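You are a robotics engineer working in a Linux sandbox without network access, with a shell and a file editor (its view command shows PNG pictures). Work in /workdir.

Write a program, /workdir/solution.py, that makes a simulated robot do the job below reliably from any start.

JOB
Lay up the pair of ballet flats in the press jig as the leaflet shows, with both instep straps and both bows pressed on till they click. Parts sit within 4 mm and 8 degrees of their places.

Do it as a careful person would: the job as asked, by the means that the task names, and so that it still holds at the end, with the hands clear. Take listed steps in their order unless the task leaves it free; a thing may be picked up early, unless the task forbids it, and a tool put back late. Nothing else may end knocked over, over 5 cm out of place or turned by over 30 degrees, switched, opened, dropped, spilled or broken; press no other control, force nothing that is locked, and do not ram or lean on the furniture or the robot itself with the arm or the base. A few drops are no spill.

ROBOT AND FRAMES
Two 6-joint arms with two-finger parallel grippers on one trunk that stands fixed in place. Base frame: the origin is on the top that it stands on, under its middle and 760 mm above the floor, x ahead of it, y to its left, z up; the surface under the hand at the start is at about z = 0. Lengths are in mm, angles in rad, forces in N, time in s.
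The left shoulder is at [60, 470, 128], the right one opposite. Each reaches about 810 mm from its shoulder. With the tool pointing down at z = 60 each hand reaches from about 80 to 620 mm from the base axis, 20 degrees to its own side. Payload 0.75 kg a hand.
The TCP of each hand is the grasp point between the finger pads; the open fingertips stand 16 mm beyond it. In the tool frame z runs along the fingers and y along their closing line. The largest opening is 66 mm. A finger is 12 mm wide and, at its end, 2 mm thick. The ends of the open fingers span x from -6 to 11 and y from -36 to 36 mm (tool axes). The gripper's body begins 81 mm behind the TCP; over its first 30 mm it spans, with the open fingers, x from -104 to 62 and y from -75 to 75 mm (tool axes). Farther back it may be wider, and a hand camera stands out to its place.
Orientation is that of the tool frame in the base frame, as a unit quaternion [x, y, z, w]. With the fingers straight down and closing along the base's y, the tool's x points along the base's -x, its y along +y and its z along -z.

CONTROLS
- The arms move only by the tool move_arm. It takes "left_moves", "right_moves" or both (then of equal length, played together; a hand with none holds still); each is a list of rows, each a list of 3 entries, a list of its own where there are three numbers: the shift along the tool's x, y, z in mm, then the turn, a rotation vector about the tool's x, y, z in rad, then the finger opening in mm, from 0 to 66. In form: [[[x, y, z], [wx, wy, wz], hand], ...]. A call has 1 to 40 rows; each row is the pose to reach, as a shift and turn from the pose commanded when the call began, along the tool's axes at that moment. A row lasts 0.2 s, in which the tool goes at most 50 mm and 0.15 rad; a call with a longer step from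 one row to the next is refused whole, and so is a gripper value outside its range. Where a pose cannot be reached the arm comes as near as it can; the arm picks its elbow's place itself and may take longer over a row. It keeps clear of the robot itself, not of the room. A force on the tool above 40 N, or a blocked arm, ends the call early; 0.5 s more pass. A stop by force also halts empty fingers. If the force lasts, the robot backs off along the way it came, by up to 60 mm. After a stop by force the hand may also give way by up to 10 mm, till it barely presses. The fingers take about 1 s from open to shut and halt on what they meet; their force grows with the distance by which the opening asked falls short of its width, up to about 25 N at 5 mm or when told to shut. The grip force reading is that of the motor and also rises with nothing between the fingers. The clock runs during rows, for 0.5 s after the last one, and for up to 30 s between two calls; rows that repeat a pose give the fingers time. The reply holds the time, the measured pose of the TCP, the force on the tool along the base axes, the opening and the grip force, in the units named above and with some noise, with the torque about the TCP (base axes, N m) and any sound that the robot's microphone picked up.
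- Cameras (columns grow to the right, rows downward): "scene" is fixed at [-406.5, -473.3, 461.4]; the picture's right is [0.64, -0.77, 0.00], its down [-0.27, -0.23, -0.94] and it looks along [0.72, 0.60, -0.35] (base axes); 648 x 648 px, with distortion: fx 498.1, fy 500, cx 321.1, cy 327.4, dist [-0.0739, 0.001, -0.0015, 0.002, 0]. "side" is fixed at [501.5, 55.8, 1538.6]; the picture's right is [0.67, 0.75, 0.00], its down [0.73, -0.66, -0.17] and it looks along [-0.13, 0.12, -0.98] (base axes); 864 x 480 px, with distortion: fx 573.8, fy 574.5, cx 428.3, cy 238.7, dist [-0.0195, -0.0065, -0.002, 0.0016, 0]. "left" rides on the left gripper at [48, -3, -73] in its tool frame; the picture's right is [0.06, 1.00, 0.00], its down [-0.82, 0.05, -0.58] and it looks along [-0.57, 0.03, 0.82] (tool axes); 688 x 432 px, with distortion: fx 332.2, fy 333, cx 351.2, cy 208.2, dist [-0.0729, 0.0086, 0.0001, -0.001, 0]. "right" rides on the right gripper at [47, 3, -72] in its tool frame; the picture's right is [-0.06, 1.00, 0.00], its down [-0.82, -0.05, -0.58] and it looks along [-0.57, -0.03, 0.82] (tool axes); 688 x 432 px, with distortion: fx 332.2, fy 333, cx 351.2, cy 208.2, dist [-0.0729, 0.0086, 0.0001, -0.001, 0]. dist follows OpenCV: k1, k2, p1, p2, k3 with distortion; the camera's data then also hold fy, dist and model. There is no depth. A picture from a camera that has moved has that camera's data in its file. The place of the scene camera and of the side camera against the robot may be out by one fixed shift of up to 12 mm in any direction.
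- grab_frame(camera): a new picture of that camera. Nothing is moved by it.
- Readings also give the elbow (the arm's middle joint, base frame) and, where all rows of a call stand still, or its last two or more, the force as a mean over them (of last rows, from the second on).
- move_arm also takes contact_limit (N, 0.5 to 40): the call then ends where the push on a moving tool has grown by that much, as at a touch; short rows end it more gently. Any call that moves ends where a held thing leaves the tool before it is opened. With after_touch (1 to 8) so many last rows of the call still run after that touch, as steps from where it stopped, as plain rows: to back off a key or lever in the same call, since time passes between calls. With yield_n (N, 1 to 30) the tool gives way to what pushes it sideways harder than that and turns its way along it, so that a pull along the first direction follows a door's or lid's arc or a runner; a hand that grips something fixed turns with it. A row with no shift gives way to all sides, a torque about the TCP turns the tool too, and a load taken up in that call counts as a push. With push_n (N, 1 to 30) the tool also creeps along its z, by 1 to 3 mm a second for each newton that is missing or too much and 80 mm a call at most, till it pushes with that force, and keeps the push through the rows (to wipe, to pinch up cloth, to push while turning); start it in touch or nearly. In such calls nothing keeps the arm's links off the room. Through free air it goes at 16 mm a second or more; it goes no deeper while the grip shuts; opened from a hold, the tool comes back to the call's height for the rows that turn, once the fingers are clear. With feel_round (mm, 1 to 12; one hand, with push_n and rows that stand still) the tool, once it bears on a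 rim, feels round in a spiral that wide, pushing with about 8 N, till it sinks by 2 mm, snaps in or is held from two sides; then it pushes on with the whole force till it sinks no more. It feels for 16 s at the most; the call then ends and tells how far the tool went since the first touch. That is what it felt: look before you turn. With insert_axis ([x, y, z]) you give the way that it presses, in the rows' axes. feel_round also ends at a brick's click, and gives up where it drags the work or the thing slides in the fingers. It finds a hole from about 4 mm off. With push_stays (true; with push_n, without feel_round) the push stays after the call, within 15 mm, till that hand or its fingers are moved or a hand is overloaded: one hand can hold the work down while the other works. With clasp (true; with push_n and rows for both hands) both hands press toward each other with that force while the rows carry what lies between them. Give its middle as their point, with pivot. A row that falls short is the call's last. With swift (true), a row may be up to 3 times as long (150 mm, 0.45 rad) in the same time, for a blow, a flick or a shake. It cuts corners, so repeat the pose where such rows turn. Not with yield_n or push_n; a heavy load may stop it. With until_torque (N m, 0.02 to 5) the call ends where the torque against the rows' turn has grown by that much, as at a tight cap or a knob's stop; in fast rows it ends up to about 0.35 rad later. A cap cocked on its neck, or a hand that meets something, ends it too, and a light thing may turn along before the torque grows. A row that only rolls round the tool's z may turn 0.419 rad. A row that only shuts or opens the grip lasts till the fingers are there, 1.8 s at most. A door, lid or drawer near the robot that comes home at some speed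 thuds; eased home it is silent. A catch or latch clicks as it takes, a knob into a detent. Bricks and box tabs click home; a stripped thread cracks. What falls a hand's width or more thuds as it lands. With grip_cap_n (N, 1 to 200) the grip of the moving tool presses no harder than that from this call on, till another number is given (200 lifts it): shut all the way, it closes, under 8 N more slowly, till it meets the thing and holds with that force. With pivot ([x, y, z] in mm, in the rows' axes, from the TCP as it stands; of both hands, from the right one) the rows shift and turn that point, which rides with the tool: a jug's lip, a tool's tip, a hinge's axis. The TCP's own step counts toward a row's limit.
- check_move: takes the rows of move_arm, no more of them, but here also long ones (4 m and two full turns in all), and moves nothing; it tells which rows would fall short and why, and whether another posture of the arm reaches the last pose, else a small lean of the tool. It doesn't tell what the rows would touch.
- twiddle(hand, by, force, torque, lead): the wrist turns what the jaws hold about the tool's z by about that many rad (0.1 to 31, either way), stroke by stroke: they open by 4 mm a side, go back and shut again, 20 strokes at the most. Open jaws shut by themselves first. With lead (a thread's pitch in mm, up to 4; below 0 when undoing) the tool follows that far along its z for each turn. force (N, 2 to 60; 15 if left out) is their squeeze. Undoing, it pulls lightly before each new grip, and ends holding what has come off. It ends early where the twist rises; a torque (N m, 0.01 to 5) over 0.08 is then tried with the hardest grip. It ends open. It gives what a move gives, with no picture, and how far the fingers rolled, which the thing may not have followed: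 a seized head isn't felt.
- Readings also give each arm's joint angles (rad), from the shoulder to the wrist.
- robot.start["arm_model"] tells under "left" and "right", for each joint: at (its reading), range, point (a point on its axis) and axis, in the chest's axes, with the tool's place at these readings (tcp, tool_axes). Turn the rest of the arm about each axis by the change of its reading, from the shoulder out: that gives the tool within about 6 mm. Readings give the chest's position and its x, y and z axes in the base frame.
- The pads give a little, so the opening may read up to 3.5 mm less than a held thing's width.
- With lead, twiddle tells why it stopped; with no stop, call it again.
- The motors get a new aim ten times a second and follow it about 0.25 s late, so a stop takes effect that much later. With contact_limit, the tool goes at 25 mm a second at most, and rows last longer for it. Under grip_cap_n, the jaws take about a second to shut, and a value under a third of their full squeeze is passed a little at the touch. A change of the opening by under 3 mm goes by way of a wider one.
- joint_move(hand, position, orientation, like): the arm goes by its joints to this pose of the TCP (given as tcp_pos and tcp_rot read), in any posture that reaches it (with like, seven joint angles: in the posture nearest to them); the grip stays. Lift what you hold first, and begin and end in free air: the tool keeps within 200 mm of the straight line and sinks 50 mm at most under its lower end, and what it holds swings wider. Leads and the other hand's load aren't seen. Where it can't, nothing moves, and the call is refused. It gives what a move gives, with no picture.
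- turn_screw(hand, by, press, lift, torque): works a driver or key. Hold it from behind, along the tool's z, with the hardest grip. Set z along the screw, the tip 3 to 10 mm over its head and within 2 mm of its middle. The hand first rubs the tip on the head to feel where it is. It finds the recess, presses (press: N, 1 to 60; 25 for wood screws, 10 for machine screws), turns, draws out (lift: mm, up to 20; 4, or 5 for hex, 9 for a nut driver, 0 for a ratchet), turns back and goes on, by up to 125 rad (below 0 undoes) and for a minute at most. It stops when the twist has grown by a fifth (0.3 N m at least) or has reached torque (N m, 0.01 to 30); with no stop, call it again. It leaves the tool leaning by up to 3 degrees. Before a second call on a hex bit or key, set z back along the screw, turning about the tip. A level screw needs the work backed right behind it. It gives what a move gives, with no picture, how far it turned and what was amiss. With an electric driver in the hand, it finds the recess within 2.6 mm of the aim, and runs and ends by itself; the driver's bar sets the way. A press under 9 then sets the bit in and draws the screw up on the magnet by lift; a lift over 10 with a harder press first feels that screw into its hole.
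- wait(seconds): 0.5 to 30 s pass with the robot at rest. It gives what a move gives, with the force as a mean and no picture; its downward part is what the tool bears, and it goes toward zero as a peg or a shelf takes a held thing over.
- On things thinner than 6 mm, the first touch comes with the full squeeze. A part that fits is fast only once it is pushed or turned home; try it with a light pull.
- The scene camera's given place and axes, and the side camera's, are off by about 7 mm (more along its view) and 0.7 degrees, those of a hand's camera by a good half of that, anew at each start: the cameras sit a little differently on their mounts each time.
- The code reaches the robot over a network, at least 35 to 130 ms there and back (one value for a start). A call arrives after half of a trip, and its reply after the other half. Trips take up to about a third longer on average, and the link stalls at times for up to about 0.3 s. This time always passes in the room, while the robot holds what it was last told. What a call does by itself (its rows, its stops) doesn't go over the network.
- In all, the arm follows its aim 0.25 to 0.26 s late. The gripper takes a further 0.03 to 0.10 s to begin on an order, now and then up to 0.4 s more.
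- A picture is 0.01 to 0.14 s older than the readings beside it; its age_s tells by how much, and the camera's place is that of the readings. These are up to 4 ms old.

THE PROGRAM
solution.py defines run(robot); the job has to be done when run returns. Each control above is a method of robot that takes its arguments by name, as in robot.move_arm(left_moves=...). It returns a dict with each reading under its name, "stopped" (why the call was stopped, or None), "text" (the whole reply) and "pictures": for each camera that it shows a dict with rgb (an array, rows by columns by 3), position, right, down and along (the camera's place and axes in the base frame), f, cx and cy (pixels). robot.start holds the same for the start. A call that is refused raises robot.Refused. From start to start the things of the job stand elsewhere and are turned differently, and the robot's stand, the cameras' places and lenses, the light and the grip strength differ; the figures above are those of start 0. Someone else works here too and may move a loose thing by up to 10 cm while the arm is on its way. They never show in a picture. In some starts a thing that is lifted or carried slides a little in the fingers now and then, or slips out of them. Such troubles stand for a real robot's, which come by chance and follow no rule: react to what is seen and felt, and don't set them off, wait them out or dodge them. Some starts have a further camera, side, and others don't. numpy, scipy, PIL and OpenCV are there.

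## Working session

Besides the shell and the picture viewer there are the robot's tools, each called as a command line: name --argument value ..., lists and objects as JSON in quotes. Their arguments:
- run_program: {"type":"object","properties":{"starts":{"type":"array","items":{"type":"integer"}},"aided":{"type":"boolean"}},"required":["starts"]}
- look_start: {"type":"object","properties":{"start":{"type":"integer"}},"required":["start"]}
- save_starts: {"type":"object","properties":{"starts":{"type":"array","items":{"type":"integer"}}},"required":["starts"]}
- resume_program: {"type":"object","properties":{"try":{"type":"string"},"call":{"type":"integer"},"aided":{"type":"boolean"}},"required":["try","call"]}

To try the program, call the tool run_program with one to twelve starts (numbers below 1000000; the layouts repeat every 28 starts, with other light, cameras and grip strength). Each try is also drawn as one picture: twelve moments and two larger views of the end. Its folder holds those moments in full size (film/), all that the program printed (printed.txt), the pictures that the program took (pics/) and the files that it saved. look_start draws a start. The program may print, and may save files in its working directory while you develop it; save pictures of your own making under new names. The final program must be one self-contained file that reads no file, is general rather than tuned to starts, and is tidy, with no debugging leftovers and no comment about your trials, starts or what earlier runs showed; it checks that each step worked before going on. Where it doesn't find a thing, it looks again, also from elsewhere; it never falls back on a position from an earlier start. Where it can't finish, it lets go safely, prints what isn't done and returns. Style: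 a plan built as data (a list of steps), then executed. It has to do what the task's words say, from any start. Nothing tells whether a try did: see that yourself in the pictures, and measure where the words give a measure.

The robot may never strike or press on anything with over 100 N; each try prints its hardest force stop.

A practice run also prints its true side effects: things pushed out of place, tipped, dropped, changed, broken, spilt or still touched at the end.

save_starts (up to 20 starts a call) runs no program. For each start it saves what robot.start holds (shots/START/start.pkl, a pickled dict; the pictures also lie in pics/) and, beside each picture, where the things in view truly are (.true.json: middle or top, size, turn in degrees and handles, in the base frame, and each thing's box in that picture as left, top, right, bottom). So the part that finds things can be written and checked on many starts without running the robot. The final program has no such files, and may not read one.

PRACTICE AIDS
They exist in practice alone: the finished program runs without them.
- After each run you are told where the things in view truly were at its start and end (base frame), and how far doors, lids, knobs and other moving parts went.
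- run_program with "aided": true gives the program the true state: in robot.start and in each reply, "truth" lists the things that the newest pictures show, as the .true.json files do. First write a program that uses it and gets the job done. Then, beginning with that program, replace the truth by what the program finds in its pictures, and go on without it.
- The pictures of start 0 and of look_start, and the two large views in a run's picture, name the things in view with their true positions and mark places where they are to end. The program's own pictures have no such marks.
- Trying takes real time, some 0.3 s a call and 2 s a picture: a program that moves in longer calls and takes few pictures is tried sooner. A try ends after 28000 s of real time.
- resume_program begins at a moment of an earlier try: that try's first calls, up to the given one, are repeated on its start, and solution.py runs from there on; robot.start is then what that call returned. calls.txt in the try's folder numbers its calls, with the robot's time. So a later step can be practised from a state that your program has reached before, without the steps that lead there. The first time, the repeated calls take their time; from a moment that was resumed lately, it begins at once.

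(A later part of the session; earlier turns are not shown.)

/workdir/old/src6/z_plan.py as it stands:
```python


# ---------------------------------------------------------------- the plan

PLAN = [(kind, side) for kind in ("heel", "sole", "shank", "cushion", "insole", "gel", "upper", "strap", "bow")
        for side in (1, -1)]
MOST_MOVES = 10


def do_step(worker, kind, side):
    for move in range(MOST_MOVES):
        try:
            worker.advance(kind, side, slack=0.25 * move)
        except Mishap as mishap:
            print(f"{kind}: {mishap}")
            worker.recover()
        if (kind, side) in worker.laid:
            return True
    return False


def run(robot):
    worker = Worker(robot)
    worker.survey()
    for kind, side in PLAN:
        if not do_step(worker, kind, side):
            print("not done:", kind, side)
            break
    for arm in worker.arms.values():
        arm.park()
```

```bash
cd /workdir && ls && wc -l src/* && cat src/l_worker.py src/z_plan.py
```

```text
_all.py
a.txt
a1.txt
a2.txt
an1.py
an2.py
ba
ba.py
ba_out.pkl
bench.py
bv.py
cal.py
cal2.py
cal27.pkl
cal3.py
collect.py
devlib.py
devwrap.py
dv.py
e.py
ed.py
exp1.py
exp2.py
exp_common.py
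f1.py
f2.py
fing.py
fit1.pkl
fit2.pkl
fitdev.py
kin0.py
lagd.py
lg.sh
lib.py
mk.py
moves.pkl
old
ortho.py
ov.py
p.prof
parts_new.py
parts_t.py
pics
plot.py
pm.py
pr.py
raw.py
rect.py
rp.py
runs
sheet.py
shots
sm.py
solution.py
src
start0
stats.pkl
t.py
t1.py
t10.py
t11.py
t12.py
t13.py
t14.py
t15.py
t16.py
t17.py
t18.py
t19.py
t2.py
t20.py
t21.py
t22.py
t3.py
t4.py
t5.py
t6.py
t7.py
t8.py
t9.py
tr.py
v
x1.py
x2.py
x3.py
    84 src/a_geom.py
    29 src/b_colours.py
    96 src/c_mesh.py
   151 src/c_parts.py
    63 src/d_kinematics.py
   274 src/e_picture.py
   189 src/f_world.py
   122 src/g_sight.py
   280 src/h_finding.py
    85 src/i_room.py
   215 src/j_arm.py
   175 src/k_grips.py
   424 src/l_worker.py
    34 src/z_plan.py
  2221 total


# ---------------------------------------------------------------- the work

HOVER = 15.0
PRESS_TRIES = [(0, 0), (0, 0), (1.2, 0), (-1.2, 0), (0, 1.1), (0, -1.1), (2.3, 0), (-2.3, 0), (1.3, 1.3), (-1.3, -1.3),
               (1.3, -1.3), (-1.3, 1.3)]
BENCH = Thing("bench", 1, pose())

# The action names a method of the worker; that makes one try and returns the steps that are to take this one's place.
Step = collections.namedtuple("Step", "action kind side", defaults=("", 0))


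class Aim(collections.namedtuple("Aim", "base place stop")):
    """A place in the frame of another thing, and the height there below which no fingertip can go."""

    @property
    def target(self):
        return self.base.pose @ self.place

    def tool(self, load):
        T = self.target @ inv(load.pose)
        tips = carry(inv(self.base.pose) @ T, FINGERTIP + [[-5, 0, 0], [5, 0, 0]])
        return raised(T, max(self.stop + 0.4 - tips[:, 2].min(), 0))

    def turned_to(self, thing):
        """The same aim turned half round, if the thing is the same either way and lies nearer to that."""
        turned = thing.kind in SAME_TURNED_ROUND and (inv(self.target) @ thing.pose)[0, 0] < 0
        return self._replace(place=self.place @ flat(0, 0, 0, np.pi * turned))

    def miss(self, arm):
        return misfit(arm.load, arm.tool @ arm.load.pose, self.target)[0]


class Worker:
    def __init__(self, robot):
        self.robot, self.world, self.dice = robot, World(), np.random.default_rng(1)
        self.arms = {hand: Arm(robot, self.world, hand) for hand in HANDS}
        self.casts, self.laid, self.bow_upside_down, self.work_disturbed = {}, {}, False, False

    def known(self, kind):
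        return [thing for thing in self.world.all_of(kind) if thing not in self.laid.values()]

    def use(self, arm):
        """Gets the other arm out of the way."""
        for other in self.arms.values():
            if other is not arm:
                other.park()
        return arm

    # ------------------------------------------------------------ looking

    def look(self, arm, but=()):
        """Takes a picture, and with the known things in it makes sure of where the hand is."""
        picture = Picture(arm.picture(), self.casts[arm.hand])
        sight = Sight(self.world, arm.hand, arm.q, picture, arm.width, self.dice)
        sight.follow_all(but)
        return sight

    def look_round(self, arm):
        """Takes pictures all round an arm's base and of the middle of the bench, and finds the camera's mount."""
        side, shots = SIDE[arm.hand], []
        views = [down(*shoulder(arm.hand)[:2] + 190 * np.array([np.cos(b), np.sin(b)]), 325, b, -0.21)
                 for b in np.radians([-35, -70, -105, 0, 35, 70, 105]) * side]
        views[3:3] = [down(230, 130 * side, 200, -0.44 * side), down(310, 190 * side, 170, -1.4 * side)]
        for T in views:
            arm.go_near(T)
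            shots.append((arm.picture(), arm.q, arm.width))
        arm.set_opening(30)
        shots.append((arm.picture(), arm.q, arm.width))
        arm.set_opening(WIDE_OPEN)
        self.casts[arm.hand] = cast = np.median([unit(Picture.bench_colour(data["rgb"])) for data, _, _ in shots], 0)
        fingers = [(Picture(data, cast), Marks.of_fingers(opening)) for data, _, opening in (shots[5], shots[-1])]
        self.world.mounts[arm.hand] = fit_mount(fingers, arm.given_mount)
        return [Sight(self.world, arm.hand, q, Picture(data, cast), opening, self.dice) for data, q, opening in shots[:-1]]

    def view_of(self, arm, point, height):
        out = point[:2] - shoulder(arm.hand)[:2]
        distance = np.linalg.norm(out)
        r = np.clip(distance - 0.3 * height + 25, 170, 640 - 0.65 * height)
        tilt = np.clip(np.arctan2(distance - r + 48, height + 73) - 0.32, -0.3, 0.3)
        return down(*shoulder(arm.hand)[:2] + out * r / distance, height, np.arctan2(out[1], out[0]), tilt)

    def nearest_arm(self, point):
        return self.arms["left" if point[1] > 0 else "right"]

    def search_views(self, side, around):
        """Ever more views of the bench: first round a place where a thing was, then of all that the arms can reach."""
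        if around is not None:
            arm = self.nearest_arm(around)
            yield arm, self.view_of(arm, around, 240)
            for angle in np.arange(4) * np.pi / 2:
                yield arm, self.view_of(arm, around + 85 * np.array([np.cos(angle), np.sin(angle), 0]), 170)
        for hand in HANDS[::side]:
            for radius, bearings in ((500, range(-100, 61, 20)), (270, range(105, -106, -35))):
                for b in np.radians(bearings) * SIDE[hand]:
                    point = shoulder(hand) + radius * np.array([np.cos(b), np.sin(b), 0]) + self.dice.uniform(-30, 30, 3)
                    yield self.arms[hand], self.view_of(self.arms[hand], point, 180)

    def look_closely(self, arm, thing, yaw, but=()):
        """Looks at a thing from above, towards this yaw, and drawn back so that all of it shows."""
        size = thing.size.max()
        middle = carry(thing.pose, (0, 0, thing.size[2] / 3))
        self.use(arm).go_near(down(*middle + [0, 0, 61 + 0.3 * size], yaw) @ pose((10 + 0.25 * size, 0, 0)))
        return self.look(arm, but)

    def looks_round(self, arm, thing, but=()):
        """Close sights of a thing from ever more sides."""
        out = thing.pose[:2, 3] - shoulder(arm.hand)[:2]
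        bearing = np.arctan2(out[1], out[0])
        first = np.sign(wrap(heading(arm.tool) + np.pi - bearing)) or 1
        for turn in (0.7, -0.7, 1.7, -1.7, 0):
            with contextlib.suppress(Mishap):
                yield self.look_closely(arm, thing, bearing + first * turn, but)

    def confirm(self, guess):
        """Looks closely at what may be a stray part, and adds it to the world if it is one."""
        def near(points):
            return np.linalg.norm(points[:, :2] - guess.pose[:2, 3], axis=1) < 15 + 0.2 * guess.size.max()

        sights = list(itertools.islice(self.looks_round(self.nearest_arm(guess.pose[:3, 3]), guess), 3))
        found = strays(sights, guess.kind, guess.side, near) if sights else []
        if not found or found[0].quality < 0.8 * LOOKS[guess.kind].quality:
            return False
        adopt(sights, found[0])
        return True

    def loose(self, kind, side):
        return [thing for thing in self.known(kind) if thing.side == side or kind not in HANDED]

    def is_missing(self, kind, side):
        if kind in SEATS and kind not in HANDED:
            return len(self.world.all_of(kind)) < 2
        return not self.loose(kind, side)

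    def search(self, kind, side):
        dismissed = []
        for arm, T in self.search_views(side, self.world.lost.get(kind)):
            with contextlib.suppress(Mishap):
                self.use(arm).go_near(T)
                sight = self.look(arm)
                if kind not in SEATS:
                    discover([sight], kind)
                for guess in strays([sight], kind, side, on_work_area)[:2] if kind in SEATS else ():
                    if guess.quality > 0.65 * LOOKS[kind].quality and all(gap(guess.pose, T) > 15 for T in dismissed):
                        if self.confirm(guess):
                            break
                        dismissed.append(guess.pose)
            if not self.is_missing(kind, side):
                self.world.lost.pop(kind, None)
                return

    def find(self, kind, side):
        """A thing of this kind that is not laid yet: the one already at work on, else the one farthest to this side."""
        if self.is_missing(kind, side):
            self.search(kind, side)
        if not self.loose(kind, side):
            for thing in self.known(kind):
                self.world.forget(thing)
            raise NotFound(f"no {kind} is to be seen")
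        return max(self.loose(kind, side), key=lambda thing: (thing.handled, thing.pose[1, 3] * side))

    def sits(self, thing, aim, slack, arm=None):
        """Whether a part is seen to sit in its place; what seems amiss is looked at from further sides."""
        aim, seen = aim.turned_to(thing), 0
        for sight in self.looks_round(arm or self.nearest_arm(aim.target[:3, 3]), thing, [thing]):
            seen += sight.follow(thing, SLID)
            across, high = misfit(thing, thing.pose, aim.target)
            if seen >= 2 and across < 2.2 + slack and high < 2.0 + slack:
                return True
        if not seen:
            self.world.lose(thing, thing.pose[:3, 3])
        return False

    # ------------------------------------------------------------ picking up and putting down

    def pick(self, thing, hold):
        arm, grip, size = self.use(hold.arm), hold.grip, thing.size[0]
        over = max(thing.size[2] - grip.z, 0) + HOVER - 3
        arm.go_near(drawn_back(thing.pose @ hold.tool, 45 + 0.3 * size) @ pose((10 + 0.25 * size, 0, 0)))
        seen = self.look(arm, [thing]).follow(thing, SLID, SHIFTED)
        if seen:
            arm.approach(drawn_back(thing.pose @ hold.tool, over), from_afar=True)
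            seen = self.look(arm, [thing]).follow(thing, SLID)
        if not seen:
            self.world.lose(thing, thing.pose[:3, 3])
            raise Mishap(f"the {thing.kind} is not where it was")
        arm.set_opening(grip.width + grip.gape)
        for turn in range(5):
            if misfit(thing, drawn_back(arm.tool, -over) @ inv(hold.tool), thing.pose)[0] < 1.2 + 0.15 * turn:
                break
            arm.approach(drawn_back(thing.pose @ hold.tool, over))
        thing.handled, thing.relayed = True, False
        self.grasp(thing, hold)
        self.world.take(arm.hand, arm.q, thing)
        arm.load, arm.hold, arm.held_width = thing, hold, arm.width
        self.centre_between_fingers(thing, hold)
        arm.rise(40)
        if thing.kind in LARGE_KINDS:
            self.look_with_load(arm)

    def grasp(self, thing, hold):
        """Comes down round a thing and shuts the fingers; a thin one is taken with the tips on what lies under it."""
        arm, grip, T = hold.arm, hold.grip, thing.pose @ hold.tool
        self.come_down(arm, drawn_back(T, 0.8 if grip.top - grip.z > 2.45 else -2.2))
        if arm.tool[2, 3] - T[2, 3] > 5:
            trouble = "the fingers do not get down round"
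        else:
            arm.set_opening(0)
            trouble = None if -4.5 < arm.width - grip.width < 2.5 else f"the fingers shut to {arm.width:.0f} mm on"
        if trouble or self.world.clicked:
            self.world.loosen(thing, SLID)
            thing.failed_grips.append((grip.x, grip.turn))
            arm.set_opening(max(grip.width + grip.gape, arm.width + 6))
            raise Mishap(f"{trouble or 'there is no need to lift'} the {thing.kind}")

    @staticmethod
    def come_down(arm, T):
        """Lowers the fingers till their height is right, or till they touch."""
        extra, free = 0.0, arm.push
        for _ in range(4):
            arm.lower(drawn_back(T, extra))
            miss = arm.tool[2, 3] - T[2, 3]
            if miss < 0.7 or arm.push > free + 5:
                break
            extra -= miss

    def centre_between_fingers(self, thing, hold):
        across = int(hold.grip.turn > 1)
        squeezed, held = spread(0.4, 0.3, 0.015, 0.05), spread(50, 50, 1, 0.015)
        squeezed[1 - across], held[1 - across], held[3 + across] = 2.0, 0.4, 0.02
        self.world.loosen(thing, squeezed)
        self.world.pin(thing, inv(hold.tool), held)

    def look_with_load(self, arm):
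        if not arm.holds_load:
            raise Mishap(f"the {arm.load.kind} slipped out of the fingers")
        if not self.look(arm).follow(arm.load, SLID, SWUNG):
            raise Mishap(f"the {arm.load.kind} does not show in the fingers")

    def bring_near(self, arm, aim):
        arm.go_near(raised(aim.tool(arm.load), 70) @ pose((25, 0, 0)))
        self.look_with_load(arm)

    def line_up(self, arm, aim, from_afar):
        """Brings the load exactly above its aim."""
        arm.approach(raised(aim.tool(arm.load), HOVER), from_afar)
        self.look_with_load(arm)
        for turn in range(7):
            if aim.miss(arm) < 0.45 + 0.07 * turn:
                break
            arm.approach(raised(aim.tool(arm.load), HOVER))

    def put(self, arm, aim):
        """Brings the load down onto its aim, and sees that it has got there."""
        self.bring_near(arm, aim)
        for attempt in range(5):
            self.line_up(arm, aim, attempt == 0)
            arm.lower(aim.tool(arm.load))
            self.look_with_load(arm)
            if aim.miss(arm) < 1.2 + 0.3 * attempt:
                return
            arm.rise(HOVER + 10)
        raise Mishap(f"the {arm.load.kind} does not come to its place")

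    def press_on(self, arm, aim):
        """Presses the load onto its aim till it clicks; where it does not, tries again a little to the side."""
        self.bring_near(arm, aim)
        for attempt, (x, y) in enumerate(PRESS_TRIES):
            beside = aim._replace(place=aim.place @ flat(x, y))
            self.line_up(arm, beside, attempt == 0)
            T = beside.tool(arm.load)
            for depth in range(0, 17, 2):
                arm.lower(raised(T, -depth))
                if self.world.clicked or arm.push > 17:
                    break
            if not self.world.clicked:
                self.work_disturbed = True
                arm.wait(1.0)
                arm.lower(raised(T, 2))
                arm.wait(0.5)
            if self.world.clicked:
                return
            arm.rise(HOVER + 10)
        self.bow_upside_down = arm.load.kind == "bow" and not self.world.clicked
        raise Mishap(f"the {arm.load.kind} does not click")

    def release(self, arm, target):
        """Lets go of the load, which should come to rest at the target's height, and backs off upwards."""
        thing, arm.load = arm.load, None
        self.world.leave(arm.hand, arm.q, thing)
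        thing.pose = raised(thing.pose, target[2, 3] - thing.pose[2, 3])
        self.world.loosen(thing, spread(0.8, 0.6, 0.02, 0.02))
        arm.set_opening(arm.width + 11)
        self.back_off(arm)

    @staticmethod
    def back_off(arm):
        arm.rise(35)
        if arm.width < WIDE_OPEN - 3:
            arm.set_opening(WIDE_OPEN)

    def relay(self, thing, target):
        """Sets a thing down, as upright as can be, on a free spot from which an arm can bring it to its target."""
        arms, tool = list(self.arms.values()), tool_on_part(thing, GRIPS[thing.kind][0], 0, 0)
        layers = sorted(arms, key=lambda arm: pose_cost(arm, thing, target @ tool, 0, False))
        layers = layers[:1] + [arm for arm in layers[1:] if pose_cost(arm, thing, target @ tool, 0, False) < 5]
        hold, spot = best_relay(holds_of(arms, thing, grips_of(thing)), thing, layers)
        self.pick(thing, hold)
        self.put(hold.arm, Aim(BENCH, spot, 0))
        self.release(hold.arm, spot)
        if thing.topple and thing.kind in HANDED:
            self.world.lose(thing, spot[:3, 3])
        elif thing.topple:
            self.world.forget(thing)
            thing = come_to_rest(thing)
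            self.world.add(hold.arm.hand, hold.arm.q, thing, spread(3, 0.4, 0.01, 0.05))
        thing.handled = thing.relayed = True

    def transfer(self, thing, hold, aim, slack):
        arm, snaps = hold.arm, thing.kind in SNAPPING
        self.pick(thing, hold)
        (self.press_on if snaps else self.put)(arm, aim)
        self.release(arm, aim.target)
        if not snaps and not self.sits(thing, aim, slack, arm):
            raise Mishap(f"the {thing.kind} does not sit in its place")

    def set_aside(self, arm):
        """Sets the load down on a free spot; since it may have swung in the fingers, it goes there high up."""
        thing, high = arm.load, 50 + 0.5 * arm.load.size.max()
        spots = sorted(free_spots([arm], thing)[:400], key=lambda entry: entry[0] + gap(entry[1], arm.tool) / 100)[:30]
        spot = min(spots, key=lambda entry: entry[0] + pose_cost(arm, thing, entry[1] @ arm.hold.tool, arm.width))[1]
        thing.pose = inv(arm.hold.tool)
        T = Aim(BENCH, spot, 0).tool(thing)
        arm.rise(40)
        arm.go_near(raised(arm.tool, high - 30))
        arm.go_near(raised(T, high + 20))
        for height in np.linspace(high, 1, 10):
            arm.lower(raised(T, height))
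            if arm.push > 14:
                break
        self.release(arm, spot)
        self.world.lose(thing, spot[:3, 3])

    def recover(self):
        """After a mishap: sets aside what is still held, notes what has fallen, and gets the hands clear."""
        for arm in self.arms.values():
            for last in (False, False, True):
                with contextlib.suppress(Mishap):
                    if arm.load:
                        arm.wait(1.0)
                        if arm.holds_load and not last:
                            self.set_aside(arm)
                            break
                        self.world.lose(arm.load, arm.tool[:3, 3])
                        arm.load = None
                    if not arm.parked:
                        self.back_off(arm)
                    break

    # ------------------------------------------------------------ the steps

    def aim_of(self, step):
        seat = SEATS[step.kind]
        base = self.laid.get((seat.base, step.side)) or self.find(seat.base, step.side)
        return Aim(base, place_of(step.kind, step.side), seat.stop)

    def cover(self, step, covered):
        for kind in COVERS.get(step.kind, ()):
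            self.laid[kind, step.side].covered = covered

    def checks_due(self):
        """After something may have shifted the work: steps that check all laid parts that show."""
        due, self.work_disturbed = self.work_disturbed, False
        return [Step("check", *key) for key, thing in self.laid.items() if due and not thing.covered]

    def survey(self, step, slack):
        for arm in self.arms.values():
            arm.rise(max(290 - arm.tool[2, 3], 10))
            arm.park()
        take_stock([sight for arm in self.arms.values() for sight in self.look_round(self.use(arm))])
        return []

    def locate(self, step, slack):
        self.find(step.kind, 1)
        return []

    def lay(self, step, slack):
        """Makes one move with a part: into its place if it can go there at once, else to where it can."""
        aim, thing = self.aim_of(step), self.find(step.kind, step.side)
        off = misfit(thing, thing.pose, aim.turned_to(thing).target)[0]
        if not (self.world.clicked if step.kind in SNAPPING else off < 4 and self.sits(thing, aim, slack)):
            thing = self.find(step.kind, step.side)
            if self.bow_upside_down:
                thing.topple, self.bow_upside_down = thing.topple or UPSIDE_DOWN, False
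            astray = off > 12 and over(self.world.all_of("jig"), 15)(thing.pose[None, :3, 3])[0]
            self.work_disturbed |= astray
            direct = not thing.topple and not (astray and step.kind in COVERS)
            choice = direct and best_transfer(holds_of(list(self.arms.values()), thing, GRIPS[step.kind][:1]), thing, aim.target)
            if not choice or choice[0].cost > (20 if thing.relayed else 10):
                self.relay(thing, aim.target)
                return self.checks_due() + [step]
            self.transfer(thing, choice[0], aim._replace(place=aim.place @ choice[1]), slack)
        self.cover(step, True)
        checks = self.checks_due()
        self.laid[step.kind, step.side], self.world.clicked = thing, False
        for kind in SNAPPING if step.kind == "upper" else ():
            if (kind, step.side) in self.laid:
                self.world.seat(self.laid[kind, step.side], thing, place_of(kind, step.side), SEATED)
        return checks

    def check(self, step, slack):
        """Has a laid part laid anew if it is clearly out of its place; what has clicked is fast unless it has popped."""
        fast = step.kind in SNAPPING and not self.world.popped
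        if fast or self.sits(self.laid[step.kind, step.side], self.aim_of(step), slack + 1.4):
            return []
        del self.laid[step.kind, step.side]
        self.cover(step, False)
        return [step._replace(action="lay")]

    def withdraw(self, step, slack):
        for arm in self.arms.values():
            arm.park()
        return []


# ---------------------------------------------------------------- the plan

LEAFLET_ORDER = ("heel", "sole", "shank", "cushion", "insole", "gel", "upper", "strap", "bow")
PLAN = ([Step("survey"), Step("locate", "jig"), Step("locate", "leaflet")]
        + [Step("lay", kind, side) for kind in LEAFLET_ORDER for side in (1, -1)]
        + [Step("check", kind, side) for side in (-1, 1) for kind in ("upper", "strap", "bow")])
MOST_TRIES = 12


def told(step):
    return " ".join(filter(None, (step.action, {1: "left", -1: "right"}.get(step.side), step.kind)))


def carry_out(worker, plan):
    """Works through the steps, each with more slack for every new try, and returns those that are not done."""
    todo, tries = list(plan), collections.Counter()
    while todo and tries[todo[0]] < MOST_TRIES:
        step = todo[0]
        try:
            todo[:1] = getattr(worker, step.action)(step, slack=0.2 * tries[step])
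        except Exception as mishap:
            print(f"{told(step)}: {mishap}")
            worker.recover()
            tries[step] += 3 * isinstance(mishap, NotFound)
        tries[step] += 1
    return todo


def run(robot):
    worker = Worker(robot)
    left = carry_out(worker, PLAN) + carry_out(worker, [Step("withdraw")])
    print("Not done: " + "; ".join(map(told, left)) if left else "Both shoes are laid up.")
```

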